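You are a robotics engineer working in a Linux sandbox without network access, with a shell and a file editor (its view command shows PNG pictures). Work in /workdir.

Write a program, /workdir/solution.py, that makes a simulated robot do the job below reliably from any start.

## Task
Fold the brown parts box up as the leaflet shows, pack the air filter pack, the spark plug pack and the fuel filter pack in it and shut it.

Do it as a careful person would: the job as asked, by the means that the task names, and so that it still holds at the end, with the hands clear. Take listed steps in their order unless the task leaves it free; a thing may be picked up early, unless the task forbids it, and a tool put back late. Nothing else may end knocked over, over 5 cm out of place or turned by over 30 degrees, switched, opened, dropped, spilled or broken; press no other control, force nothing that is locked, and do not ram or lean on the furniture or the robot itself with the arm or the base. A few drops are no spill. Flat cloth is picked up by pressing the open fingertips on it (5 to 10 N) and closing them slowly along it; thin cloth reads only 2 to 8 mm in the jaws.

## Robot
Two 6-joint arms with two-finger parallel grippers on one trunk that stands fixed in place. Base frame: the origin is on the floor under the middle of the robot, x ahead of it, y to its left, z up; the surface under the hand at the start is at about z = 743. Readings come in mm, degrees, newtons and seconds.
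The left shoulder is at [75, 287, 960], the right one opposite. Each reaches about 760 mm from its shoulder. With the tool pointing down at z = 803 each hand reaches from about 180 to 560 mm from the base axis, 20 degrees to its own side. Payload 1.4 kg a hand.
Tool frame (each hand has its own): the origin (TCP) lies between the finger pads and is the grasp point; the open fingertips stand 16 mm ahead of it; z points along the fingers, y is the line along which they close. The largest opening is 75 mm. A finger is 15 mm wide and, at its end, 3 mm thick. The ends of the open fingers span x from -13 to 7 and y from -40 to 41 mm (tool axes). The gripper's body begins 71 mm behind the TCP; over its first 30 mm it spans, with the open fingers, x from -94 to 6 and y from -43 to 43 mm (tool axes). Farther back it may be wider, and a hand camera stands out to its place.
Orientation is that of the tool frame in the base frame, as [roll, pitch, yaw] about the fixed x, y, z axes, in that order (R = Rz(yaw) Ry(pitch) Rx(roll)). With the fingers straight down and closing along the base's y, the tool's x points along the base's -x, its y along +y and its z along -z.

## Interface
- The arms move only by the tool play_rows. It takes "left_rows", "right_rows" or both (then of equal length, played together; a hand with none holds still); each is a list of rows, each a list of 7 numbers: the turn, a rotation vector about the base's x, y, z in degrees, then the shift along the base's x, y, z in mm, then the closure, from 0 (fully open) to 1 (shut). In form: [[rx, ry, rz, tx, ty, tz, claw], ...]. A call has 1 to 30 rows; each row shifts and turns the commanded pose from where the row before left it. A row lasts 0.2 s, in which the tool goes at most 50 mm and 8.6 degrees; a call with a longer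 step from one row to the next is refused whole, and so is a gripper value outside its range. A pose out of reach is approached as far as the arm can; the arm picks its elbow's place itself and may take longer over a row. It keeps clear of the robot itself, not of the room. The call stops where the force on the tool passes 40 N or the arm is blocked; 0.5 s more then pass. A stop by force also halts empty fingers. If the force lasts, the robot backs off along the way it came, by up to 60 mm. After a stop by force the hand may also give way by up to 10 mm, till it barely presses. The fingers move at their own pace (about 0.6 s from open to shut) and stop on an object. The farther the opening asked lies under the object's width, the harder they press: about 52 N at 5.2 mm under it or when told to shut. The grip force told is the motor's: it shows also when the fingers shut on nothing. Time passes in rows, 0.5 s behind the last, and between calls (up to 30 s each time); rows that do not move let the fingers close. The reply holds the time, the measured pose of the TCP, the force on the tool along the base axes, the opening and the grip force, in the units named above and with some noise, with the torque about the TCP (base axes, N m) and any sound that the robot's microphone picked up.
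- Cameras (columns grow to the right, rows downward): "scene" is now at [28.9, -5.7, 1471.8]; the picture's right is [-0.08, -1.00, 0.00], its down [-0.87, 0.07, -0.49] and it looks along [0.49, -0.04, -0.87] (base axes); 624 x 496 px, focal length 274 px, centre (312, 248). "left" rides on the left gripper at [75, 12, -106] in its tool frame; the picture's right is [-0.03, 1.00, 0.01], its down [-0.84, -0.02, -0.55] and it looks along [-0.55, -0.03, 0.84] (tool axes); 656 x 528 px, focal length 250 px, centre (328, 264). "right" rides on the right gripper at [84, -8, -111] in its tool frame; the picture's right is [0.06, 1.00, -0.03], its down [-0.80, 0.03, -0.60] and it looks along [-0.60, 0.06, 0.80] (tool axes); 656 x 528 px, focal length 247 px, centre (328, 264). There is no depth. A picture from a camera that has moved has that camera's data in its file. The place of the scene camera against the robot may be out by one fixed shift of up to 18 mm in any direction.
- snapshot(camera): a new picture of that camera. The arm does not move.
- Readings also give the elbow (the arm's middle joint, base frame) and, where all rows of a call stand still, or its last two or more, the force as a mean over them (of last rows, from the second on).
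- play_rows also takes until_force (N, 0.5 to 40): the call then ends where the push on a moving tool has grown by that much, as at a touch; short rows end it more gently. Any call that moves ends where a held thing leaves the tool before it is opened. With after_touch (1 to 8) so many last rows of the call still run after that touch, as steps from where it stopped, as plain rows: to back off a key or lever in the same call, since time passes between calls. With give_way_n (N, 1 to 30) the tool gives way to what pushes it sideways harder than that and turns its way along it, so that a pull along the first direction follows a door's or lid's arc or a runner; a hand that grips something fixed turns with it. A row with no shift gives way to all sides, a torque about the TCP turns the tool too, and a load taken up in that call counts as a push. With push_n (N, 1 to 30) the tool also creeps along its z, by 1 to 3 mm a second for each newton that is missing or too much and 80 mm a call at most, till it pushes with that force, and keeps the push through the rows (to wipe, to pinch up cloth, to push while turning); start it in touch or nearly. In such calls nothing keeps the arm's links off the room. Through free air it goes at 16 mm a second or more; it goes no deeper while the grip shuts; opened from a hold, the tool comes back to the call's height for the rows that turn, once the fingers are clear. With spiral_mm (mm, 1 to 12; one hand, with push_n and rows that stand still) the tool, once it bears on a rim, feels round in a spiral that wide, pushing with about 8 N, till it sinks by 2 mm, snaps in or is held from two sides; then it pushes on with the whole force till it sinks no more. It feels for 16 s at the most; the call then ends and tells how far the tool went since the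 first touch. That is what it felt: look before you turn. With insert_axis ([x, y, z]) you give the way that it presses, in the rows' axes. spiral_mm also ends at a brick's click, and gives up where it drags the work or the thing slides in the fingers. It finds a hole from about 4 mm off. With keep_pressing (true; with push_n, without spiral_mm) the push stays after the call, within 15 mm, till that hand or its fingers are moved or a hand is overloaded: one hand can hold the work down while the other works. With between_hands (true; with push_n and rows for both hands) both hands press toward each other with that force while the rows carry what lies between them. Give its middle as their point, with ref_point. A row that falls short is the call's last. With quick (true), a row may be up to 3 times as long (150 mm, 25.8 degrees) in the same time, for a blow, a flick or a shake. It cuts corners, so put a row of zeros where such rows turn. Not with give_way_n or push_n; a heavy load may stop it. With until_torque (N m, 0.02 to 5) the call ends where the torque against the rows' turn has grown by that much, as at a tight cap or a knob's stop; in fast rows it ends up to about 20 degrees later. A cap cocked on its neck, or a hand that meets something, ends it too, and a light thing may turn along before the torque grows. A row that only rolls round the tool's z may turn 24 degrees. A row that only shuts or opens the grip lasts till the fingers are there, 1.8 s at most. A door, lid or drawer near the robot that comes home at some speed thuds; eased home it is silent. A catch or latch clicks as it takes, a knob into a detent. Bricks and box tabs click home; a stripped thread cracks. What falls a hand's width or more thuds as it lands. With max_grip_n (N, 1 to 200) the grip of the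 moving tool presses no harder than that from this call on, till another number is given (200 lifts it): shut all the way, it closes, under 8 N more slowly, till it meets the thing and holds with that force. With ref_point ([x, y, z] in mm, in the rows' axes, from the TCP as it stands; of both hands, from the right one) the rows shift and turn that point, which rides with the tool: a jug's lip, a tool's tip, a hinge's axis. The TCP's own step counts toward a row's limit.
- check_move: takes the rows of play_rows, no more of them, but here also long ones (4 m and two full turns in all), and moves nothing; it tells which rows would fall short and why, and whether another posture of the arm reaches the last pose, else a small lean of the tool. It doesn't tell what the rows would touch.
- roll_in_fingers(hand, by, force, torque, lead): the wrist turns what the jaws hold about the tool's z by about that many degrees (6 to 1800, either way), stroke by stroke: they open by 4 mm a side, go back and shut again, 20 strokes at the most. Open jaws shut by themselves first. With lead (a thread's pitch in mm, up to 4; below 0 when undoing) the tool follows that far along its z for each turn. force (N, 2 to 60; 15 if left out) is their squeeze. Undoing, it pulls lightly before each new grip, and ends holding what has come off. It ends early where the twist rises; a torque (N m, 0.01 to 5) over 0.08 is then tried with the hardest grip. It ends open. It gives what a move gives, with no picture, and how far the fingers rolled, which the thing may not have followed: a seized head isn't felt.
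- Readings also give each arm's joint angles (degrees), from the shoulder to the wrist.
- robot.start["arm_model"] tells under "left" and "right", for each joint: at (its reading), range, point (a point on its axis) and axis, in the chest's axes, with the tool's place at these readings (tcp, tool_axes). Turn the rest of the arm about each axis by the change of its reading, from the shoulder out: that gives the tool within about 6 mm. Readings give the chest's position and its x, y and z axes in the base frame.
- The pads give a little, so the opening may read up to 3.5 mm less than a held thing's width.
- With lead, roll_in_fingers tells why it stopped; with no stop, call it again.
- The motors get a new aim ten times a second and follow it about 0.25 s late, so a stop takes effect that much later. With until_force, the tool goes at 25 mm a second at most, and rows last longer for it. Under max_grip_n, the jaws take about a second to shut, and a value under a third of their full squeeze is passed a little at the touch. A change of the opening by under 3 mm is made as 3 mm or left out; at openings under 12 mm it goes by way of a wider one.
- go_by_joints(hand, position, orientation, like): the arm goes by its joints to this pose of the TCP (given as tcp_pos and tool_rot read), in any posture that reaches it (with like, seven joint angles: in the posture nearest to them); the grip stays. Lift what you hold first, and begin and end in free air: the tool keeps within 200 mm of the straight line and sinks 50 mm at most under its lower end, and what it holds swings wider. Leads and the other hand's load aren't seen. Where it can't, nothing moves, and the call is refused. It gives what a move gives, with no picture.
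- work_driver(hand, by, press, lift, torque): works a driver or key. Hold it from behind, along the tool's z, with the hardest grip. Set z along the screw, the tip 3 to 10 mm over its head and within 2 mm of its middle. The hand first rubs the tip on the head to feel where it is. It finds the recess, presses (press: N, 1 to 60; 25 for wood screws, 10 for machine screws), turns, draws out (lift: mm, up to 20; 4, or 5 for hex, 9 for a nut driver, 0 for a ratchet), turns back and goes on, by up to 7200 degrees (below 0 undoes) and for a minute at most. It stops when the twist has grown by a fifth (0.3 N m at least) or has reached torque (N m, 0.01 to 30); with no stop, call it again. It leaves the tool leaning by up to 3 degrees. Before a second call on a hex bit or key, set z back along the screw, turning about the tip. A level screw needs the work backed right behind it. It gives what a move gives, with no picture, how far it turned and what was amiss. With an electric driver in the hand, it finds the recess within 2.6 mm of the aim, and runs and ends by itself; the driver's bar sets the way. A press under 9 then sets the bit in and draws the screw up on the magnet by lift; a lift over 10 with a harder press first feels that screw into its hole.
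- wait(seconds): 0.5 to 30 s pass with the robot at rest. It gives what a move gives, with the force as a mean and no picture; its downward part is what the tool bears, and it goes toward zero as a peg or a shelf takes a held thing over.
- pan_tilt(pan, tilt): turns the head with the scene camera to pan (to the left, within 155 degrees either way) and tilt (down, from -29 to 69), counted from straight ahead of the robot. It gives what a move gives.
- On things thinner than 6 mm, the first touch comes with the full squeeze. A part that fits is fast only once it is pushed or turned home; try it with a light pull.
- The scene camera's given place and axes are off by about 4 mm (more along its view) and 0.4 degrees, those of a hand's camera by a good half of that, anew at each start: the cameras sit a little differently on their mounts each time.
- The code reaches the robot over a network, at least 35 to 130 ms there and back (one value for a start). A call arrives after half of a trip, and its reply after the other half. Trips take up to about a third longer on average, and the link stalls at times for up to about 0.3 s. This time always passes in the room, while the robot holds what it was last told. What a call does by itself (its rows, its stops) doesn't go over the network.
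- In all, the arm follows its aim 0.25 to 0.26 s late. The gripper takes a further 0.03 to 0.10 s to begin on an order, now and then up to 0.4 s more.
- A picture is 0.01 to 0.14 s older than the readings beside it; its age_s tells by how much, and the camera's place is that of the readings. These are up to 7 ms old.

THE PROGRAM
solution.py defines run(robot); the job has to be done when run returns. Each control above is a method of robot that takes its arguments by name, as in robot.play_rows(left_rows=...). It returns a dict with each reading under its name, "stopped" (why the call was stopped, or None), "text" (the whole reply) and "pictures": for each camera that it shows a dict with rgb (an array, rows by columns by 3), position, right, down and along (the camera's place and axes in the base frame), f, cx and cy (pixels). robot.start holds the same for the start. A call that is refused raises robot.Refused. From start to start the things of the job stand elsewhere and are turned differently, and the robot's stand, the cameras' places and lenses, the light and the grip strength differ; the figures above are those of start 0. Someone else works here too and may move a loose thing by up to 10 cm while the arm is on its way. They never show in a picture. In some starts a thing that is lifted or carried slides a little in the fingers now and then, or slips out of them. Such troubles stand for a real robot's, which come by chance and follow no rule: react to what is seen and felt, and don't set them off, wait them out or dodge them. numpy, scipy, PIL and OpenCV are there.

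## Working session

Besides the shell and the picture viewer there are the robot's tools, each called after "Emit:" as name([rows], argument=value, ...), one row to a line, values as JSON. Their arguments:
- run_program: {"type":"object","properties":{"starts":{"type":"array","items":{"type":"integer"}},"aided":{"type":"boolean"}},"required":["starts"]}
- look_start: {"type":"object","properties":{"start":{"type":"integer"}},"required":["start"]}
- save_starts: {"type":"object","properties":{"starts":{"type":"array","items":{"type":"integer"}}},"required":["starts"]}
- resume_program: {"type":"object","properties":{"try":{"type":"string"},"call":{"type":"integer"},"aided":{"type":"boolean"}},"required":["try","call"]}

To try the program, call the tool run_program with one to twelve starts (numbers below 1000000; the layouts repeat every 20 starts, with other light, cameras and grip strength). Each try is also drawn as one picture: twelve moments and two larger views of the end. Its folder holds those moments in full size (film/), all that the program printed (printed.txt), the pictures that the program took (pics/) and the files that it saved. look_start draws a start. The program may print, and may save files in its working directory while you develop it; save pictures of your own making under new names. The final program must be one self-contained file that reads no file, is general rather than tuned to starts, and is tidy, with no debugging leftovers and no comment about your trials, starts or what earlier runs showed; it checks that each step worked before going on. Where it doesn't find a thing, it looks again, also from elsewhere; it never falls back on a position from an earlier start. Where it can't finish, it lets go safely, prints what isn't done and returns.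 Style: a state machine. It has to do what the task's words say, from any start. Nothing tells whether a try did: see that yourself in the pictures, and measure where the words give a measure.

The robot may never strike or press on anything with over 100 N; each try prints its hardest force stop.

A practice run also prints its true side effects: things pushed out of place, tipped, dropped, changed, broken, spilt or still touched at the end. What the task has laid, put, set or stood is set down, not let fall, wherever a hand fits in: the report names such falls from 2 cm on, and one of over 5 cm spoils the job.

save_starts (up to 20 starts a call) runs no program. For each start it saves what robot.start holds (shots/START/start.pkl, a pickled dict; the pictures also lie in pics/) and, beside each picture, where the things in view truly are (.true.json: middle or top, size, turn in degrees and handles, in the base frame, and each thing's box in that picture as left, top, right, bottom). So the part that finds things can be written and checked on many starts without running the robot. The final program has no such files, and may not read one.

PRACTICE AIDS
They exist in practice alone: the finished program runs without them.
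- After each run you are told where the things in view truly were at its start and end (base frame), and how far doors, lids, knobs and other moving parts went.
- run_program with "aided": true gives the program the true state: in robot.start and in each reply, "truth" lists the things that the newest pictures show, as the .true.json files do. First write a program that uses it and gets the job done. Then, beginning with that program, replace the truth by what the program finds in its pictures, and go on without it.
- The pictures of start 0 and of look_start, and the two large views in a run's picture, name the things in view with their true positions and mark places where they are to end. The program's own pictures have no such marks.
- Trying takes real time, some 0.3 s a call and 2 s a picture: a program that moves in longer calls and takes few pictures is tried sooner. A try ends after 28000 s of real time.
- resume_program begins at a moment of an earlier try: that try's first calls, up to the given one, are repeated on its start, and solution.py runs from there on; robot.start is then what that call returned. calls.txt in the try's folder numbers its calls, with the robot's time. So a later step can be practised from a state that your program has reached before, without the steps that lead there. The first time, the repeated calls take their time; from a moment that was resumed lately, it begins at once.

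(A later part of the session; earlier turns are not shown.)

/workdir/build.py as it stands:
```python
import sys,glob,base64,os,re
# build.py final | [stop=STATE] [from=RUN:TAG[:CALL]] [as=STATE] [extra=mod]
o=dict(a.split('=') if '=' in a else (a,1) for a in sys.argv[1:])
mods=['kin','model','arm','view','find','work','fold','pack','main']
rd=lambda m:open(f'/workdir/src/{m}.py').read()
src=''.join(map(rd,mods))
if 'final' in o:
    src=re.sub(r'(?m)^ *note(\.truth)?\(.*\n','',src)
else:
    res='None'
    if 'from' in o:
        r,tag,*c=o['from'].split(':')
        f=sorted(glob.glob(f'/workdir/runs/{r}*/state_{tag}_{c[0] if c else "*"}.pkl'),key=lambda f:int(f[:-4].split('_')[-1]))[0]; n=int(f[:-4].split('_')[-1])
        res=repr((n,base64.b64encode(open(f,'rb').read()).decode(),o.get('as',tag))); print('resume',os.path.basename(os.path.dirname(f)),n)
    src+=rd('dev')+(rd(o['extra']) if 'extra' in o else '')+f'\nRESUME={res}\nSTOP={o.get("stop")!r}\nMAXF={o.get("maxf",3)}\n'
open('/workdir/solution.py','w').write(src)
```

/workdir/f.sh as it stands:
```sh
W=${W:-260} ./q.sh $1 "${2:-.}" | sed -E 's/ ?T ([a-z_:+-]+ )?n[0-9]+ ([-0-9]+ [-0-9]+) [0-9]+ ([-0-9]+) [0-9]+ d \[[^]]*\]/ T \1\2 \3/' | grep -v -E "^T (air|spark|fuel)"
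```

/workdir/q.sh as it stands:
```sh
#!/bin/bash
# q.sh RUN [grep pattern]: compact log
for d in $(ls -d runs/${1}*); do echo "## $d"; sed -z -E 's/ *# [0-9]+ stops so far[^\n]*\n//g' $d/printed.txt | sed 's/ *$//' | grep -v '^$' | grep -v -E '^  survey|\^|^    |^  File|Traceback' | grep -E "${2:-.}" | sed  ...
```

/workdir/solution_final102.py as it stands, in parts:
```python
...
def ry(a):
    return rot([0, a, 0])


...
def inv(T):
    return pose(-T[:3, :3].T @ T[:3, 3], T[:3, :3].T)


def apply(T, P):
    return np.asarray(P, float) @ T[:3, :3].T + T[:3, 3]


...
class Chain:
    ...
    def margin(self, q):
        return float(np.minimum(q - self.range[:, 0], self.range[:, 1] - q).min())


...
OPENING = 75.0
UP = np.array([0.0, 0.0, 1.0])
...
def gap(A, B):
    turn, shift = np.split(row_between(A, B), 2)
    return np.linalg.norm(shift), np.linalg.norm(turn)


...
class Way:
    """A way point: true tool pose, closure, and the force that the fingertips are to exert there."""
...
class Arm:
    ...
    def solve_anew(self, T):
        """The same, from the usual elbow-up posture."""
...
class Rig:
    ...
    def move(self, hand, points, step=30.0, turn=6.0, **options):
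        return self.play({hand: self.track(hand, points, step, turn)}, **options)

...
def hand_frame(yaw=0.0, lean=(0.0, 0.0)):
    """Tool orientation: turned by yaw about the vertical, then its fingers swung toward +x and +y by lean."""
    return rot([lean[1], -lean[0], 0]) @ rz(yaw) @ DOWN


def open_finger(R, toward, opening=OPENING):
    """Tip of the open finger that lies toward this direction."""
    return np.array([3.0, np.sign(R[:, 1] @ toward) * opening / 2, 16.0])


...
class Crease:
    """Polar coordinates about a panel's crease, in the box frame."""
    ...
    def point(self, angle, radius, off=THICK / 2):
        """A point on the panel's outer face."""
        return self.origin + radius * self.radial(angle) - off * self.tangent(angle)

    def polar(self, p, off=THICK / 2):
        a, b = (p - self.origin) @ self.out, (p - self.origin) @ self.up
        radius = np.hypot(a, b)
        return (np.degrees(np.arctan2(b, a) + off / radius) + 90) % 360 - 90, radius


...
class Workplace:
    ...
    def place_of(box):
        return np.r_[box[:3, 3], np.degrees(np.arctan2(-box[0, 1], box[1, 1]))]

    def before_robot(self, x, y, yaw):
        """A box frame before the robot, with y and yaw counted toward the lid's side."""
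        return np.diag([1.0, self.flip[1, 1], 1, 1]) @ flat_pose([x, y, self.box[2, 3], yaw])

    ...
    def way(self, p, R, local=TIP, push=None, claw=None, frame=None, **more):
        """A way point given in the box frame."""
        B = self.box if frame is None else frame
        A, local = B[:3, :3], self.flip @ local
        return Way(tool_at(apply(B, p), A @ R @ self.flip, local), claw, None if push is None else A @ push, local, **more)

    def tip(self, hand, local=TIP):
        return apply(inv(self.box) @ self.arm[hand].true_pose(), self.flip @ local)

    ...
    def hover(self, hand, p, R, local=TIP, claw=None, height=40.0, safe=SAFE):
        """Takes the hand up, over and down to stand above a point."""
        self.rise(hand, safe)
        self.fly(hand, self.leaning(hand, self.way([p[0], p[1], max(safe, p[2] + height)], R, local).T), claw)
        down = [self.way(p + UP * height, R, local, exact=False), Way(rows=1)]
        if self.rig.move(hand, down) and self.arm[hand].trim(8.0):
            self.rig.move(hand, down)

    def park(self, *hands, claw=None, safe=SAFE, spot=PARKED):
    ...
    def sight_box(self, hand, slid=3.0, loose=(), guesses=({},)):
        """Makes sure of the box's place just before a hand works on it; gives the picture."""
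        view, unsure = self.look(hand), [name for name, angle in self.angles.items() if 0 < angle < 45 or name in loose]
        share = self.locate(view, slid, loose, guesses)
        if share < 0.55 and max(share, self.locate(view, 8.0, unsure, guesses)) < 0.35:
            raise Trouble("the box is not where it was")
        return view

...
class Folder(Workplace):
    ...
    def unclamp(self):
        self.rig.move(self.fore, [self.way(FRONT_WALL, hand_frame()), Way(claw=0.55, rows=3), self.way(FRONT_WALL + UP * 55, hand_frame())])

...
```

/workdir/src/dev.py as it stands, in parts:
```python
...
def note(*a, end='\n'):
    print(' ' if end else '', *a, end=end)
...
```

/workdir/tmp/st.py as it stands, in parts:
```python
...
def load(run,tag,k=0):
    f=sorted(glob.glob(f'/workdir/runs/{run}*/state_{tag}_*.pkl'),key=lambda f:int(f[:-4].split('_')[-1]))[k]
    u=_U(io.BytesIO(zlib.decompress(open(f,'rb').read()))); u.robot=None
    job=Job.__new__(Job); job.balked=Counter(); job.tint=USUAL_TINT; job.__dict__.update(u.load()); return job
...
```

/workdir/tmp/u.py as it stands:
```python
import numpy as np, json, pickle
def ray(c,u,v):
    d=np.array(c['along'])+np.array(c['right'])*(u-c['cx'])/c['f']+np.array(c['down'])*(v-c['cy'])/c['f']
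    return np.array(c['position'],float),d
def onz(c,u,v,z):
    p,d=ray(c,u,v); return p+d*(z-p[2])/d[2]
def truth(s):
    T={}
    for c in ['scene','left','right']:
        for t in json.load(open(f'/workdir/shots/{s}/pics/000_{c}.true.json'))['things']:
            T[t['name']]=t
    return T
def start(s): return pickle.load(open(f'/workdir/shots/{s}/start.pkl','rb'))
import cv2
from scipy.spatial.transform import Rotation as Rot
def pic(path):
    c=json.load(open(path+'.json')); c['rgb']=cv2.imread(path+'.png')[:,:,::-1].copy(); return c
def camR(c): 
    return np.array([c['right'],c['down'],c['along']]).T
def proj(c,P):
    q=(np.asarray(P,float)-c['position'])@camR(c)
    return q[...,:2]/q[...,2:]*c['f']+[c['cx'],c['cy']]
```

```bash
cd /workdir; grep -n "def hide" -A22 src/view.py; grep -n "def find_blank" -A45 src/view.py; cat src/find.py | sed -n 1,60p
```

```text
30:    def hide(self, arm):
31-        """Masks an arm that does not carry this camera."""
32-        to_camera, mask = inv(self.camera()), np.zeros_like(self.gripper)
33-        joints = arm.state()[0]
34-        for part in gripper_parts(arm.width) + [HAND_CAMERA]:
35-            fill(mask, self, apply(to_camera @ arm.true_pose(), part))
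36-        for a, b in zip(joints[1:5], joints[2:]):
37-            fill(mask, self, apply(to_camera, np.vstack([a + LINK, b + LINK])))
38-        self.gripper |= cv2.dilate(mask, np.ones((7, 7), np.uint8))
39-
40-    def from_tool(self, mount):
41-        return inv(self.bracket @ small_pose(mount))
42-
43-    def camera(self, offset=None, mount=None):
44-        if self.arm is None:
45-            return self.given @ small_pose(self.fix if mount is None else mount)
46-        return self.arm.true_pose(self.state, offset) @ inv(self.from_tool(self.arm.mount if mount is None else mount))
47-
48-    def pixels(self, Q):
49-        return Q[..., :2] / np.maximum(Q[..., 2:], 1.0) * self.f + self.centre
50-
51-    def project(self, P):
52-        return self.pixels(apply(inv(self.camera()), P))
116:def find_blank(view, z, angles, heading, spread):
117-    """Searches a picture for the panels that lie flat: [x, y, z, yaw] and the share of their outline that shows."""
118-    cell = 3.0
119-    xs, ys = np.arange(-100, 1000, cell), np.arange(-750, 750, cell)
120-    grid = np.stack([*np.meshgrid(xs, ys, indexing="ij"), np.full((len(xs), len(ys)), z)], -1)
121-    top = sample(cv2.GaussianBlur(view.log, (0, 0), 0.7), view.project(grid))
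122-    light = cv2.GaussianBlur(top @ (BENCH_OVER_CARD + view.tint), (0, 0), 1.0)
123-    gx, gy = np.gradient(light)
124-    warm = cv2.erode((top[..., 0] - top[..., 2] > 0.12).astype(np.uint8), np.ones((5, 5), np.uint8))
125-    size = np.maximum(np.hypot(gx, gy), 0.03)
126-    gx, gy = np.nan_to_num(gx / size * warm), np.nan_to_num(gy / size * warm)
127-    best = (0, None)
128-    flat = place(stacked_poses(angles), EDGE_OWNER[_free], OUTLINE)[:, 2] < 6
129-    P, N = OUTLINE[flat][::2], OUTWARD[flat][::2]
130-    i0, i1, j0, j1 = 100, 250, 130, 370
131-    for yaw in heading + np.arange(-spread, spread, 2.0):
132-        shifts = np.round(P @ rz(yaw).T / cell).astype(int)
133-        score = np.zeros((i1 - i0, j1 - j0), np.float32)
134-        for (di, dj, _), n in zip(shifts, N @ rz(yaw).T):
135-            a = max(0, -(i0 + di))
136-            window = (slice(i0 + di + a, i1 + di), slice(j0 + dj, j1 + dj))
137-            part = np.maximum(gx[window] * n[0] + gy[window] * n[1], 0) ** 2
138-            score[a:a + len(part)] += part
139-        i, j = np.unravel_index(score.argmax(), score.shape)
140-        if score[i, j] > best[0]:
141-            best = (score[i, j], np.array([xs[i0 + i], ys[j0 + j], z, yaw]))
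142-    return best[1], best[0] / len(P)
143-
144-
145-def place(poses, owner, P):
146-    """Flat-blank points carried by their panels."""
147-    return np.einsum("nij,nj->ni", poses[owner, :3, :3], P) + poses[owner, :3, 3]
148-
149-
150-def fill(mask, view, corners):
151-    """Paints a convex body, given by its corners in camera coordinates."""
152-    near, far = corners[corners[:, 2] < 15], corners[corners[:, 2] >= 15]
153-    if len(far):
154-        cuts = [a + (b - a) * (15 - a[2]) / (b[2] - a[2]) for a in near for b in far]
155-        uv = view.pixels(np.vstack([far, *cuts]))
156-        cv2.fillConvexPoly(mask, cv2.convexHull(np.round(np.clip(uv, -3e4, 3e4) * 4).astype(np.int32)), 1, shift=2)
157-
158-
159-def card_mask(view, poses, panels=range(len(NAMES))):
160-    """Where the panels, posed in camera coordinates, cover the picture."""
161-    mask = np.zeros(view.rgb.shape[:2], np.uint8)


# ---- Packs and bench ----

PACKS = {"air filter pack": (96.0, 57.0, 22.0), "spark plug pack": (86.0, 26.0, 24.0), "fuel filter pack": (66.0, 32.0, 24.5)}
CUBE = np.array([[x, y, z] for x in (-0.5, 0.5) for y in (-0.5, 0.5) for z in (0, 1)])
COMPASS = np.array([[np.cos(a), np.sin(a)] for a in np.radians(np.arange(0, 360, 7.5))])


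class Pack:
    """A cuboid lying on a level surface."""

    def __init__(self, x, z, misfit=0.0):
        self.T, self.size, self.misfit = flat_pose([x[0], x[1], z, x[2]]), np.array(x[3:6]), misfit

    def corners(self, margin=0.0):
        return apply(self.T, CUBE * (self.size + [2 * margin, 2 * margin, 0]))


def coloured_patches(view, name):
    """The pixels of each patch with the pack's colour (orange, blue or green), by a loose and by a strict measure."""
    log = cv2.GaussianBlur(view.log, (0, 0), 0.7)
    a, b = log[..., 0] - log[..., 1], log[..., 1] - log[..., 2]
    excess = {"air": (a + 0.3 * b - 0.6) * (a > 0.38), "spark": (-a - b - 0.17) * (b < -0.05), "fuel": (-a - 0.13) * (b > 0.17)}[name.split()[0]]
    bridge, least = (9, 250) if view.arm else (3, 25)
    for level, thin in ((0.0, 1), (0.13, 3 if view.arm else 1)):
        mask = cv2.morphologyEx((excess > level).astype(np.uint8), cv2.MORPH_OPEN, np.ones((thin, thin), np.uint8))
        count, labels = cv2.connectedComponents(cv2.dilate(mask, np.ones((bridge, bridge), np.uint8)))
        for k in 1 + np.nonzero(np.bincount(labels[mask > 0], minlength=count)[1:] > least)[0]:
            yield np.argwhere((labels == k) & (mask > 0))[:, ::-1].astype(float)


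def find_packs(view, name, z):
    """All things in the picture that have the pack's colour and shape, the best first."""
    to_camera, found = inv(view.camera()), []
    for uv in coloured_patches(view, name):
        extent = (uv @ COMPASS.T).max(0) + 0.4
        (x, y), sides, yaw = cv2.minAreaRect(view.on_plane(uv, z + 14)[:, :2].astype(np.float32))
        if not 35 < max(sides) < 170 or np.hypot(x, y) > 900:
            continue

        def errors(p):
            return (view.pixels(apply(to_camera, Pack(p, z).corners())) @ COMPASS.T).max(0) + p[6] - extent

        length, width, height = PACKS[name]
        for size, odds in (((length, width, height), 0.0), ((length, height, width), 1.0), ((width, height, length), 1.5)):
            for turn in (0, 90):
                prior = np.array([x, y, yaw + turn, *size, 0.0])
                p, e = gauss_newton(errors, prior, prior, np.r_[50, 50, 40, 0.02 * np.array(size), 0.6], 2.0, 8)
                pixel = apply(to_camera, [x, y, z])[2] / view.f
                found.append(Pack(p, z, np.abs(e).mean() * pixel + 12 * np.abs(p[3:6] / size - 1).max() + odds))
    return sorted((pack for pack in found if pack.misfit < (5.0 if view.arm else 9.0)), key=lambda pack: pack.misfit)


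class Bench:
    """A map of the bare bench top round the blank; the blank and the packs count as bare."""

    CELL = 3.0
    ORIGIN = np.array([0.0, -750.0])
```

View /workdir/runs/103_start120/film.png

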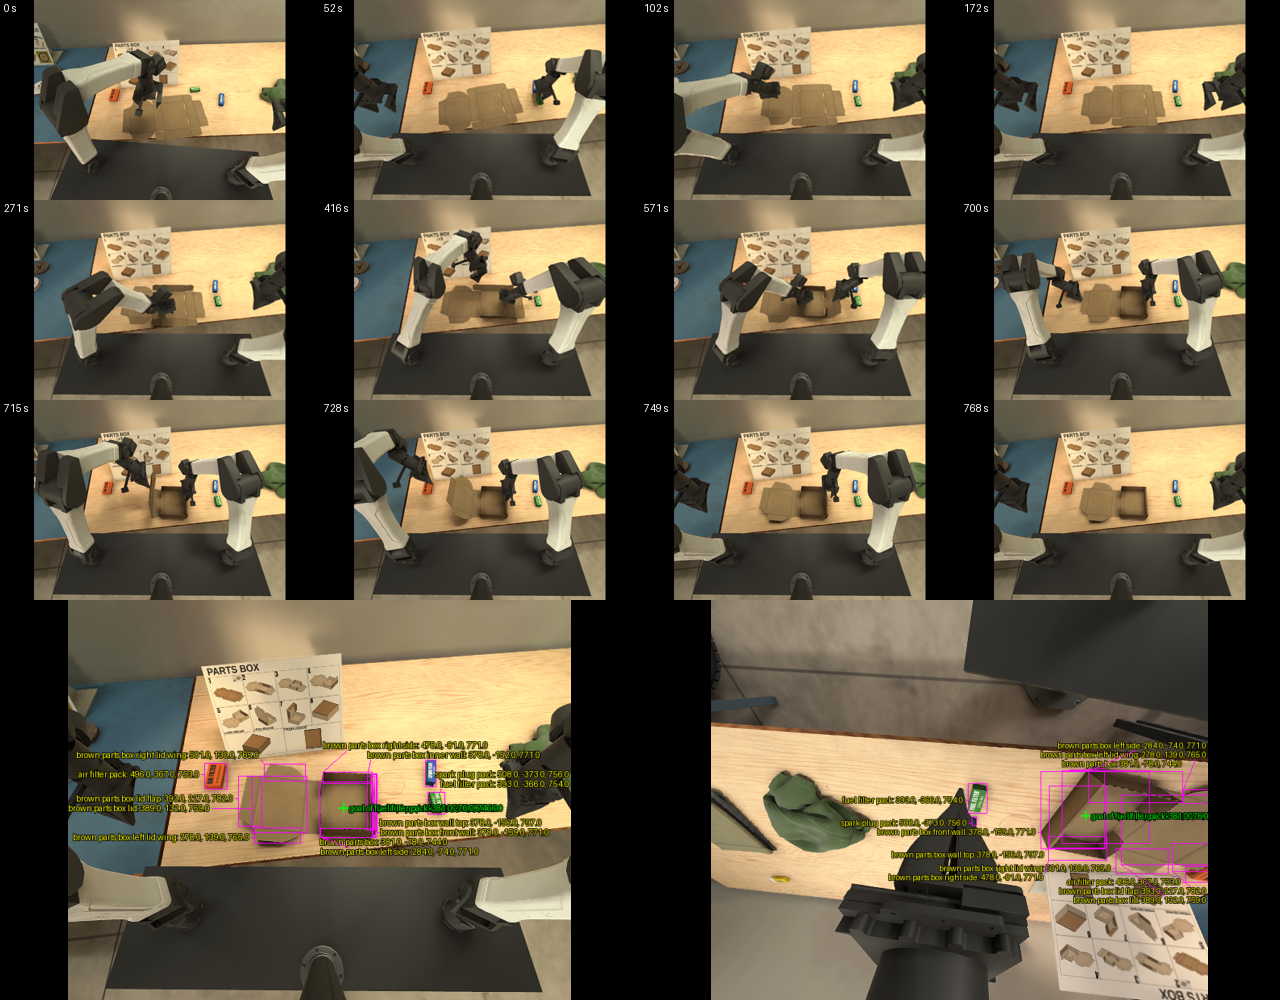

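```bash
cd /workdir && grep -n "HAND_CAMERA =\|^LINK\|def gripper_parts" -A8 src/view.py | head -40; cat > src/e1.py <<'EOF'

def exp2(self):
    hand, back, flap = self.aft, Crease("back", {}), Crease("flap", {})
    R = hand_frame(0, (0, -36))
    lower = open_finger(R, (0, 1, 0), 50)
    edge = flap.point(0, 45 * np.cos(np.radians(self.angles["flap"])))
    self.hover(hand, edge + (0, 14, 0), R, lower, 1 - 50 / OPENING)
    self.sight_box(hand)
    self.rig.move(hand, [self.way(edge + (0, 14, 6), R, lower, exact=False), self.way(edge + (0, 8, 0), R, lower, rows=2, exact=False),
                         self.way(edge - (0, 10, 0), R, lower, (0, -1.5, 0), rows=3, exact=False)])
    note(self.tip(hand, lower)); note.truth(self, hand)
    self.rig.move(hand, [self.way(flap.point(54, 20, 0), R, claw=0.85, rows=5)], max_grip_n=30)
    note(self.arm[hand].width, self.tip(hand)); note.truth(self, hand)
    self.rig.move(hand, [self.way(flap.point(54, 8, 0), R, rows=3)])
    note(self.arm[hand].width, self.tip(hand)); note.truth(self, hand)
    self.rig.move(hand, [Way(claw=1.0), Way(rows=5)])
    note(self.arm[hand].width, self.tip(hand)); note.truth(self, hand)

    def carried(a, **more):
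        return self.way(back.point(a, 206.5, 0), hand_frame(0, (0, max(-36, a - 98))), np.array([0, 0, 25.0]), **more)
    for a0 in range(0, 100, 20):
        self.rig.move(hand, [carried(a) for a in range(a0 + 4, a0 + 21, 4)])
        note(a0 + 20, self.arm[hand].width, np.array(back.polar(self.tip(hand, np.array([0, 0, 25.0])), 0))); note.truth(self, self.fore)
    self.rig.move(hand, [carried(104)])
    note(self.arm[hand].width, np.array(back.polar(self.tip(hand, np.array([0, 0, 25.0])), 0))); note.truth(self, self.fore, "scene")
    self.rig.move(hand, [carried(a) for a in range(100, -1, -4)])
    note(self.arm[hand].width, np.array(back.polar(self.tip(hand, np.array([0, 0, 25.0])), 0))); note.truth(self, self.fore, "scene")
    self.rig.move(hand, [carried(4, claw=0.85, rows=3), Way(rows=2), self.way(flap.point(54, 60, 0) + UP * 15, R, claw=0.5, step=10)], max_grip_n=200)
    self.park(hand)
    self.unclamp()
    note.truth(self, self.fore, "scene")
    return "done"
for _f in (exp2,): setattr(Job, _f.__name__, _f)
EOF
python3 build.py from=103_start120:exp2 extra=e1 maxf=1
```

```text
295:HAND_CAMERA = np.array([[x, y, z] for x in (0, 110) for y in (-30, 30) for z in (-92, -145)], float)
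296:LINK = np.array([[x, y, z] for x in (-36, 36) for y in (-36, 36) for z in (-36, 36)], float)
297-
298-
299:def gripper_parts(width):
300-    """Corner points of the convex pieces of a hand, in its tool frame."""
301-    body = np.array([[x, y, z] for x in (-94, 8) for y in (-50, 50) for z in (-68, -101)], float)
302-    wrist = np.array([[x, y, z] for x in (-76, -12) for y in (-32, 32) for z in (-101, -215)], float)
303-    return [(FINGER + [0, width / 2, 0]) * [1, s, 1] for s in (-1, 1)] + [body, wrist]
304-
305-
306-def find_fingertips(view):
307-    """Tool points and pixels of those fingertips that stand out against their background."""
resume 103_start120 505
```

Emit:
resume_program(try="103_start120", call=505, aided=true)

```text
start 120: the program ran to its end; ended at 725 s after 25 calls; force stops 0; side effects: kit box flap is still touched; kit box left dust is still touched; picture: runs/104_start120/film.png
truly, at the start (base frame, mm): brown parts box middle [376.0, -61.0, 744.0], turned 11.0 degrees; air filter pack middle [496.0, 367.0, 753.0], turned 2.0 degrees; brown parts box inside top [376.0, -60.0, 746.0], turned 11.0 degrees; spark plug pack middle [508.0, -373.0, 756.0], turned -12.0 degrees; fuel filter pack middle [581.0, -200.0, 754.0], turned -77.0 degrees; brown parts box back wall middle [356.0, 45.0, 744.0], turned to -0.0 degrees (shut 90.0, open 0.0); brown parts box lid middle [338.0, 147.0, 744.0], turned to 0.0 degrees (shut 90.0, open 0.0); brown parts box left lid wing middle [226.0, 129.0, 744.0], turned to 0.0 degrees (shut 90.0, open 0.0); brown parts box left back ear middle [236.0, 22.0, 744.0], turned to 0.0 degrees (shut 90.0, open 0.0); brown parts box lid flap middle [320.0, 243.0, 744.0], turned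 to 0.0 degrees (shut 90.0, open 0.0); brown parts box right lid wing middle [448.0, 170.0, 744.0], turned to 0.0 degrees (shut 90.0, open 0.0); brown parts box right back ear middle [477.0, 67.0, 744.0], turned to 0.0 degrees (shut 90.0, open 0.0); brown parts box left side middle [255.0, -84.0, 744.0], turned to 0.0 degrees (shut 90.0, open 0.0); brown parts box right side middle [497.0, -39.0, 744.0], turned to 0.0 degrees (shut 90.0, open 0.0); brown parts box front wall middle [396.0, -168.0, 744.0], turned to -0.0 degrees (shut 90.0, open 0.0); brown parts box left front ear middle [275.0, -189.0, 744.0], turned to -0.0 degrees (shut 90.0, open 0.0)
truly, at the end (base frame, mm): brown parts box middle [288.0, 160.0, 797.0], turned 5.0 degrees; air filter pack middle [496.0, 367.0, 753.0], turned 2.0 degrees; brown parts box inside top [287.0, 161.0, 799.0], turned 5.0 degrees; spark plug pack middle [508.0, -373.0, 756.0], turned -12.0 degrees; fuel filter pack middle [393.0, -366.0, 754.0], turned -180.0 degrees; brown parts box lid flap middle [239.0, 410.0, 958.0], turned to 57.0 degrees (shut 90.0, open 0.0); brown parts box lid middle [255.0, 342.0, 900.0], turned to -2.5 degrees (shut 90.0, open 0.0); brown parts box right lid wing middle [363.0, 352.0, 925.0], turned to 16.8 degrees (shut 90.0, open 0.0); brown parts box left lid wing middle [144.0, 332.0, 890.0], turned to 21.7 degrees (shut 90.0, open 0.0); brown parts box back wall middle [271.0, 253.0, 850.0], turned to 1.9 degrees (shut 90.0, open 0.0); brown parts box right back ear middle [339.0, 222.0, 870.0], turned to 85.1 degrees (shut 90.0, open 0.0); brown parts box left back ear middle [206.0, 210.0, 847.0], turned to 87.9 degrees (shut 90.0, open 0.0); brown parts box right side middle [380.0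, 155.0, 836.0], turned to 89.4 degrees (shut 90.0, open 0.0); brown parts box left side middle [190.0, 139.0, 804.0], turned to 89.4 degrees (shut 90.0, open 0.0); brown parts box inner wall middle [297.0, 83.0, 784.0], turned to 88.3 degrees (shut 90.0, open 0.0); brown parts box wall top middle [295.0, 66.0, 805.0], turned to 90.9 degrees (shut 90.0, open 0.0)
truly, parts that move: brown parts box back wall turns from 90 (shut) to 0 (open) degrees: -0 at the start, -0.1 to 4.1 on the way, 1.9 at the end; brown parts box lid turns from 90 (shut) to 0 (open) degrees: 0 at the start, -2.6 to 13.3 on the way, -2.5 at the end; brown parts box left lid wing turns from 90 (shut) to 0 (open) degrees: 0 at the start, 0 to 21.9 on the way, 21.7 at the end; brown parts box left back ear turns from 90 (shut) to 0 (open) degrees: 0 at the start, 0 to 87.9 on the way, 87.9 at the end; brown parts box lid flap turns from 90 (shut) to 0 (open) degrees: 0 at the start, -7.4 to 58.1 on the way, 57 at the end; brown parts box right lid wing turns from 90 (shut) to 0 (open) degrees: 0 at the start, 0 to 41.8 on the way, 16.8 at the end; brown parts box right back ear turns from 90 (shut) to 0 (open) degrees: 0 at the start, 0 to 85.1 on the way, 85.1 at the end; brown parts box left side turns from 90 (shut) to 0 (open) degrees: 0 at the start, 0 to 89.4 on the way, 89.4 at the end
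```

```bash
cd /workdir; ./f.sh 104_start120; tail -12 runs/104_start120/calls.txt | cut -c1-200
```

```text
## runs/104_start120
== exp2 call 505 t 694.5
 locate left 0.76 [-0.5 1.4] {}
 [0.9 321.7 0.3]
 T 381 -78 -2 rim=90 inner=91 front=90 side+=89 side-=89 bear+=84 bear-=87 wing+=17 wing-=16 flap=18 fear+=90 fear-=90
 10.8 [0.1 302.4 15.8]
 T 381 -78 -2 lid=3 flap=35
 10.8 [0.5 301.2 10.1]
 T 381 -78 -2
 2.2 [0.5 296.4 10 ]
 T 381 -78 -2 lid=0 flap=54
 20 2.2 [18.3 209.4]
 T 381 -78 -2 lid=10 flap=34
 40 2.2 [37.5 209.2]
 T 381 -78 -2 lid=13 flap=15
 60 2.2 [57.2 209.1]
 T 381 -78 -2 flap=-5
 80 2.2 [77.8 210 ]
 T 381 -78 -2 lid=11 flap=-7
!! Trouble exp2 524 the left hand cannot reach [394 -22 975] move track
 T clear 288 160 5 inner=88 lid=-2 wing-=22 flap=57
FINAL exp2 rim=91 inner=88 front=90 side+=89 side-=89 bear+=85 bear-=88 back=2 lid=-2 wing+=17 wing-=22 flap=57 fear+=90 fear-=90
519 708.8 s play_rows
520 708.9 s snapshot
521 710.5 s play_rows
522 710.5 s snapshot
523 712.2 s play_rows
524 712.3 s snapshot
525 716.0 s play_rows
526 718.8 s play_rows
527 720.6 s play_rows
528 721.7 s play_rows
529 724.9 s play_rows
530 725.0 s snapshot
```

```bash
cd /workdir; cat tmp/st.py; cat > tmp/r2.py <<'EOF'
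import sys; sys.path.insert(0,'/workdir/tmp')
from st import *
job=load('103_start120','exp2')
arm=job.arm['left']; arm.offset[:]=0
back=Crease('back',{})
for place in ((396,-85,0),(412,-125,-6),(412,-85,0),(376,-45,6),(376,-125,6)):
    job.box=job.before_robot(*place)
    for pitch in (0,6,12,18):
        out=[]
        for a in (0,20,60,80,90,100,104):
            R=hand_frame(0,(0,max(-36,a-102)))@ry(-pitch)
            q=arm.solve_anew(job.way(back.point(a,206.5,0),R,np.array([0,0,25.])).T)
            out.append('  -' if q is None else '%3.0f'%min(arm.chain.margin(q),q[2]-8))
        print(place,pitch,*out)
EOF
python3 tmp/r2.py
```

```text
# load a saved job state offline: from st import *; job=load('055_start6','clear')
import sys,glob,zlib,io,pickle; sys.path.insert(0,'/workdir/tmp')
from u import *
__name0=__name__
for _n in ('kin','model','arm','view','find','work','fold','pack','main','dev'): exec(compile(open(f'/workdir/src/{_n}.py').read(),_n,'exec'))
def load(run,tag,k=0):
    f=sorted(glob.glob(f'/workdir/runs/{run}*/state_{tag}_*.pkl'),key=lambda f:int(f[:-4].split('_')[-1]))[k]
    u=_U(io.BytesIO(zlib.decompress(open(f,'rb').read()))); u.robot=None
    job=Job.__new__(Job); job.balked=Counter(); job.tint=USUAL_TINT; job.__dict__.update(u.load()); return job
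def benchmap(v,be):
    cells=np.stack(np.mgrid[:300,:500],-1)*3+be.ORIGIN
    m=sample(v.rgb[...,::-1].astype(np.float32),v.project(np.dstack([cells,np.full((300,500),be.z)])),0.0); m=np.clip(m*200/np.percentile(m,95),0,255).astype(np.uint8)
    m[np.abs(be.rooms)<2.5]=(255,0,255); m[np.abs(be.depths)<2]=(255,255,0); return m[::-1,::-1]
(396, -85, 0) 0  52  44  32  19   3   -   -
(396, -85, 0) 6  52  52  42  27  13   -   -
(396, -85, 0) 12  52  53  51  36  22   -   -
(396, -85, 0) 18  45  48  59  43  30  12   -
(412, -125, -6) 0  45  35  23   4   -   -   -
(412, -125, -6) 6  52  47  35  18   -   -   -
(412, -125, -6) 12  52  53  45  29  11   -   -
(412, -125, -6) 18  53  54  55  38  23   -   -
(412, -85, 0) 0  52  42  30  16   -   -   -
(412, -85, 0) 6  52  52  40  25  10   -   -
(412, -85, 0) 12  52  53  49  34  20   -   -
(412, -85, 0) 18  50  52  58  42  29   9   -
(376, -45, 6) 0  52  49  37  26  14   -   -
(376, -45, 6) 6  46  49  45  33  21   5   -
(376, -45, 6) 12  39  42  53  39  28  12   4
(376, -45, 6) 18  32  34  48  46  34  19  12
(376, -125, 6) 0  49  53  45  26   7   -   -
(376, -125, 6) 6  42  45  53  33  15   -   -
(376, -125, 6) 12  34  38  57  39  22   -   -
(376, -125, 6) 18  27  31  51  45  28   2   -
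```

```bash
cd /workdir && cat > tmp/r3.py <<'EOF'
import sys; sys.path.insert(0,'/workdir/tmp')
from st import *
import re,os
seen={}
for d in sorted(glob.glob('/workdir/runs/*/state_pack_*.pkl'),reverse=True):
    r=d.split('/')[-2]; n=int(r.split('start')[1])
    if n%20 not in seen and int(r[:3])>=82 and os.path.exists(glob.glob(f'/workdir/runs/{r}/state_clear_*')[0] if glob.glob(f'/workdir/runs/{r}/state_clear_*') else '/x'): seen[n%20]=r
for k in sorted(seen):
    job=load(seen[k],'pack'); j0=load(seen[k],'clear')
    call=sorted(int(f[:-4].split('_')[-1]) for f in glob.glob(f'/workdir/runs/{seen[k]}/state_pack_*'))[0]
    print(k,seen[k],call,job.place_of(job.box).round()[[0,1,3]],*[(n[:3],*apply(inv(job.box),p.T[:3,3])[:2].round().astype(int).tolist(),'m' if gap(p.T,j0.packs[n].T)[0]>15 else '') for n,p in sorted(job.packs.items())])
EOF
python3 tmp/r3.py; grep -h "pick " runs/08[2-7]*/printed.txt runs/094*/printed.txt | sed 's/ *$//' | sort | uniq -c | sort -rn | head -30
```

```text
0 097_start120 465 [389. -79.  -3.] ('air', 96, 450, '') ('fue', 29, -287, 'm') ('spa', 147, -291, '')
1 094_start101 418 [397. -79.   1.] ('air', -93, -290, 'm') ('fue', 25, 442, '') ('spa', 79, -295, '')
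2 094_start82 450 [378. -69.  -5.] ('air', -81, 502, '') ('fue', 39, -365, 'm') ('spa', 49, -306, 'm')
3 094_start103 521 [396. -75.  -1.] ('air', 11, -294, 'm') ('fue', -4, -375, 'm') ('spa', -195, 524, '')
4 087_start84 383 [404. -97.   1.] ('air', -25, -293, '') ('fue', 52, 431, '') ('spa', 237, -181, '')
5 087_start85 447 [398. -83.  -3.] ('air', 5, 493, '') ('fue', 5, -352, 'm') ('spa', 19, -291, 'm')
6 097_start126 537 [401. -73.  -1.] ('air', 103, -282, 'm') ('fue', -349, 583, '') ('spa', 138, -358, 'm')
7 087_start87 460 [399. -82.  -1.] ('air', -5, 472, 'm') ('fue', 5, -372, 'm') ('spa', -7, -310, 'm')
8 087_start88 446 [408.  82. 178.] ('air', -84, -289, 'm') ('fue', 42, 475, '') ('spa', -23, 430, 'm')
9 087_start89 490 [401. -77.  -0.] ('air', 3, -311, 'm') ('fue', 3, -385, 'm') ('spa', 165, 559, '')
10 094_start50 498 [401. -89.  -2.] ('air', -28, 421, 'm') ('fue', 40, -454, '') ('spa', -2, -301, 'm')
11 097_start131 528 [401. -56.  -1.] ('air', 7, -317, 'm') ('fue', -15, 432, 'm') ('spa', -4, -375, 'm')
12 094_start52 441 [402. -74.   1.] ('air', -27, -300, 'm') ('fue', -141, 480, '') ('spa', -10, -379, 'm')
13 087_start93 419 [408. -70.   1.] ('air', -122, -430, '') ('fue', -192, -344, '') ('spa', 4, 427, 'm')
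14 094_start54 449 [399. -78.  -0.] ('air', -89, -323, '') ('fue', -49, 462, '') ('spa', 14, -297, 'm')
15 094_start55 464 [ 410.   89. -178.] ('air', -30, 463, 'm') ('fue', -47, 539, 'm') ('spa', 1, -297, 'm')
16 087_start96 445 [390. -83.  -4.] ('air', 29, -285, 'm') ('fue', 46, -346, 'm') ('spa', -122, 450, '')
17 094_start57 468 [406. -87.   1.] ('air', -26, -306, '') ('fue', -5, 462, 'm') ('spa', 52, -333, 'm')
18 094_start98 466 [417.  58. 175.] ('air', 25, 432, 'm') ('fue', -83, 412, 'm') ('spa', -66, -306, '')
19 094_start59 471 [403. -99. -10.] ('air', 11, 439, 'm') ('fue', 81, -357, '') ('spa', 46, -270, 'm')
     73   pick right (0, 0, 0)
     64   pick right (180, 0, 0)
     20   pick left (0, 0, 0)
     13   pick left (180, 30, 0)
     10   pick left (180, 0, 0)
      8   pick right (180, 20, 0)
      6   pick right (0, 20, 0)
      5   pick right (180, 10, 0)
      5   pick left (180, 10, 0)
      5   pick left (0, 10, 0)
      4   pick right (180, -10, 0)
      4   pick left (180, 20, 0)
      4   pick left (0, 30, 0)
      3   pick right (0, 30, 0)
      3   pick left (0, 20, 0)
      3   pick left (0, 0, 8)
      2   pick right (180, 30, 0)
      2   pick right (180, -20, 0)
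      2   pick right (0, 10, 0)
      2   pick right (0, 0, 8)
      2   pick right (0, 0, 16)
      2   pick right (0, -20, 0)
      2   pick left (0, -20, 0)
      2   pick left (0, -10, 0)
      1   pick right (0, -10, 0)
```

```bash
cd /workdir; grep -h -E "Trouble" runs/0[6-9]*/printed.txt runs/10*/printed.txt | sed -E 's/ +$//; s/[0-9]+//g' | cut -c1-110 | sort | uniq -c | sort -rn | head -40; grep -n "def region_costs" -A28 src/view.py; grep -n "def edge_evidence" -A22 src/view.py
```

```text
     29 !! Trouble front  the front wall is not rolled up between the fingers roll_front
     12 !! Trouble ears  the ear bear- has stuck at  degrees g fold_ear
     10 !! Trouble sides  the finger has missed the panel side- g fold_side overfold
      6 !! Trouble ears  the panel bear- stands at only - degrees g fold_ear confirm
      5 Trouble in rolling the front wall over: the front wall is not rolled up between the fingers
      5 Trouble in packing: the fuel filter pack lies out of reach
      5 !! Trouble wings  the box is not to be seen find_box
      4 Trouble in packing: the fuel filter pack is not to be seen
      4 !! Trouble wings  the panel wing- has stuck at  degrees g fold_lid_panel overfold
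      4 !! Trouble wings  the left hand cannot reach [. . .] pry move track
      4 !! Trouble wings  the edge of the panel wing+ does not stay up pry
      4 !! Trouble sides  the finger has missed the panel side+ g fold_side overfold
      4 !! Trouble sides  the edge of the panel side- does not stay up pry
      4 !! Trouble press  the lid does not stay down
      4 !! Trouble pack  the fuel filter pack lies out of reach box_pack move_pack pick
      4 !! Trouble pack  the fuel filter pack is not between the fingers box_pack move_pack pick
      4 !! Trouble pack  the air filter pack is not between the fingers box_pack move_pack pick
      4 !! Trouble clear  the spark plug pack has slipped out of the fingers move_pack check_hold
      4 !! Trouble clear  the fuel filter pack is not between the fingers move_pack pick
      4 !! Trouble back  the box is not where it was clamp sight_box
      3 !! Trouble survey  the left camera does not see the box where it was calibrate
      3 !! Trouble pack  the fuel filter pack lay where no grasp reaches it box_pack move_pack pick
      3 !! Trouble pack  the fingers have not got down round the fuel filter pack box_pack move_pack pick
      3 !! Trouble pack  the air filter pack is not seen to lie in its place in the box box_pack
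      3 !! Trouble pack  a finger has landed on the fuel filter pack box_pack move_pack pick
      3 !! Trouble lock  the box is not where it was sight_box
      3 !! Trouble front  the inner wall is not between the fingers raise_front
      3 !! Trouble clear  the spark plug pack is not between the fingers move_pack pick
      2 !! Trouble wings  the finger has missed the panel wing- g fold_lid_panel overfold
      2 !! Trouble wings  the edge of the panel wing- does not stay up pry
      2 !! Trouble wings  the edge of the panel flap does not stay up pry
      2 !! Trouble sides  the edge of the panel side+ does not stay up pry
      2 !! Trouble sides  the box is not where it was pry sight_box
      2 !! Trouble sides  the box is not where it was g pry sight_box
      2 !! Trouble pack  the spark plug pack is not between the fingers box_pack move_pack pick
      2 !! Trouble lock  the front wall is not between the fingers clamp
      2 !! Trouble ears  the panel fear+ stands at only  degrees g fold_ear confirm
      2 !! Trouble ears  the panel bear+ stands at  degrees g fold_ear confirm
      2 !! Trouble ears  the ear bear+ has stuck at  degrees g fold_ear
      2 !! Trouble ears  the box is not where it was pry sight_panel sight_box
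263:def region_costs(view, box, choices):
264-    """For each choice of fold angles, how badly it parts the picture into faces of even colour."""
265-    to_camera = inv(view.camera()) @ box
266-    shapes = [stacked_poses(angles) for angles in choices]
267-    moving = np.nonzero(np.ptp(shapes, axis=0).reshape(len(NAMES), -1).max(1) > 1e-6)[0]
268-    step = 4 if view.arm else 1
269-    window = np.zeros_like(view.gripper)
270-    for shape in shapes:
271-        window |= card_mask(view, to_camera @ shape, moving)
272-    window = cv2.dilate(window, np.ones((6 * step + 3,) * 2, np.uint8)) > view.gripper
273-    rows, cols = (step * i for i in np.nonzero(window[::step, ::step]))
274-    rays = np.c_[(np.c_[cols, rows] - view.centre) / view.f, np.ones(len(rows))]
275-    colour = cv2.blur(view.log, (step, step))[rows, cols] @ TONES
276-    surely_card = np.min([card_mask(view, to_camera @ shape) for shape in shapes], 0) > view.gripper
277-    card = np.median(view.log[surely_card], 0) @ TONES
278-    still_depth, still_label = first_hits(to_camera @ shapes[0], rays, set(range(len(NAMES))) - set(moving))
279-    foreign = np.minimum((((colour - card)[:, 1:] / 0.16) ** 2).sum(1) + (np.maximum(colour[:, 0] - card[0] - 0.25, 0) / 0.2) ** 2, 1)
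280-    costs = []
281-    for shape in shapes:
282-        depth, label = first_hits(to_camera @ shape, rays, moving)
283-        label = np.where(depth < still_depth, label, still_label)
284-        normals = shape[:, :3, 2]
285-        face = np.r_[np.argmax(np.abs(normals @ normals.T) > 0.99, 1), -1][label]
286-        cost = np.where(face < 0, 1 - foreign, foreign).sum()
287-        for k in set(face) - {-1}:
288-            tone = colour[face == k, 0]
289-            cost += (np.minimum(((tone - np.median(tone)) / 0.3) ** 2, 1) - 0.15).sum()
290-        costs.append(cost)
291-    return np.array(costs) / max(len(rays), 1)
232:def edge_evidence(view, poses, panels):
233-    """How well the visible edges of some panels lie on edges of the picture; below zero if mostly they do not."""
234-    if view.slope is None:
235-        gv, gu = np.gradient(cv2.GaussianBlur(view.log.mean(2), (0, 0), 1.2 if view.arm else 0.7))
236-        view.slope = np.dstack([gu, gv, view.gripper]).astype(np.float32)
237-    mine = np.isin(EDGE_OWNER, panels)
238-    owner, Q = EDGE_OWNER[mine], place(poses, EDGE_OWNER[mine], EDGE[mine])
239-    uv = view.pixels(Q)
240-    along = view.pixels(place(poses, owner, EDGE[mine] + np.cross(EDGE_NORMAL[mine], [0, 0, 1]))) - uv
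241-    stretch = np.maximum(np.linalg.norm(along, axis=1), 1e-9)
242-    n = along[:, ::-1] * [1, -1] / stretch[:, None]
243-    scale = view.f / np.maximum(Q[:, 2], 40)
244-    g = sample(view.slope, uv[:, None] + (n * (0.5 + 2.2 * scale)[:, None])[:, None] * np.linspace(-1, 1, 7)[None, :, None])
245-    size = np.hypot(g[..., 0], g[..., 1]) + 1e-9
246-    fit = (np.abs((g[..., :2] * n[:, None]).sum(2) / size) ** 12 * np.clip(size / 0.025 - 0.3, 0, 1)).max(1)
247-    seen = in_sight(poses, Q) & (g[..., 2].sum(1) == 0)
248-    return float(((fit - 0.55) * np.minimum(stretch / scale, 1))[seen].sum())
249-
250-
251-def first_hits(poses, rays, panels):
252-    """For each ray of a camera, the depth at which it meets one of the panels, and that panel's number."""
253-    depth, label = np.full(len(rays), np.inf), np.full(len(rays), -1)
254-    for k in panels:
```

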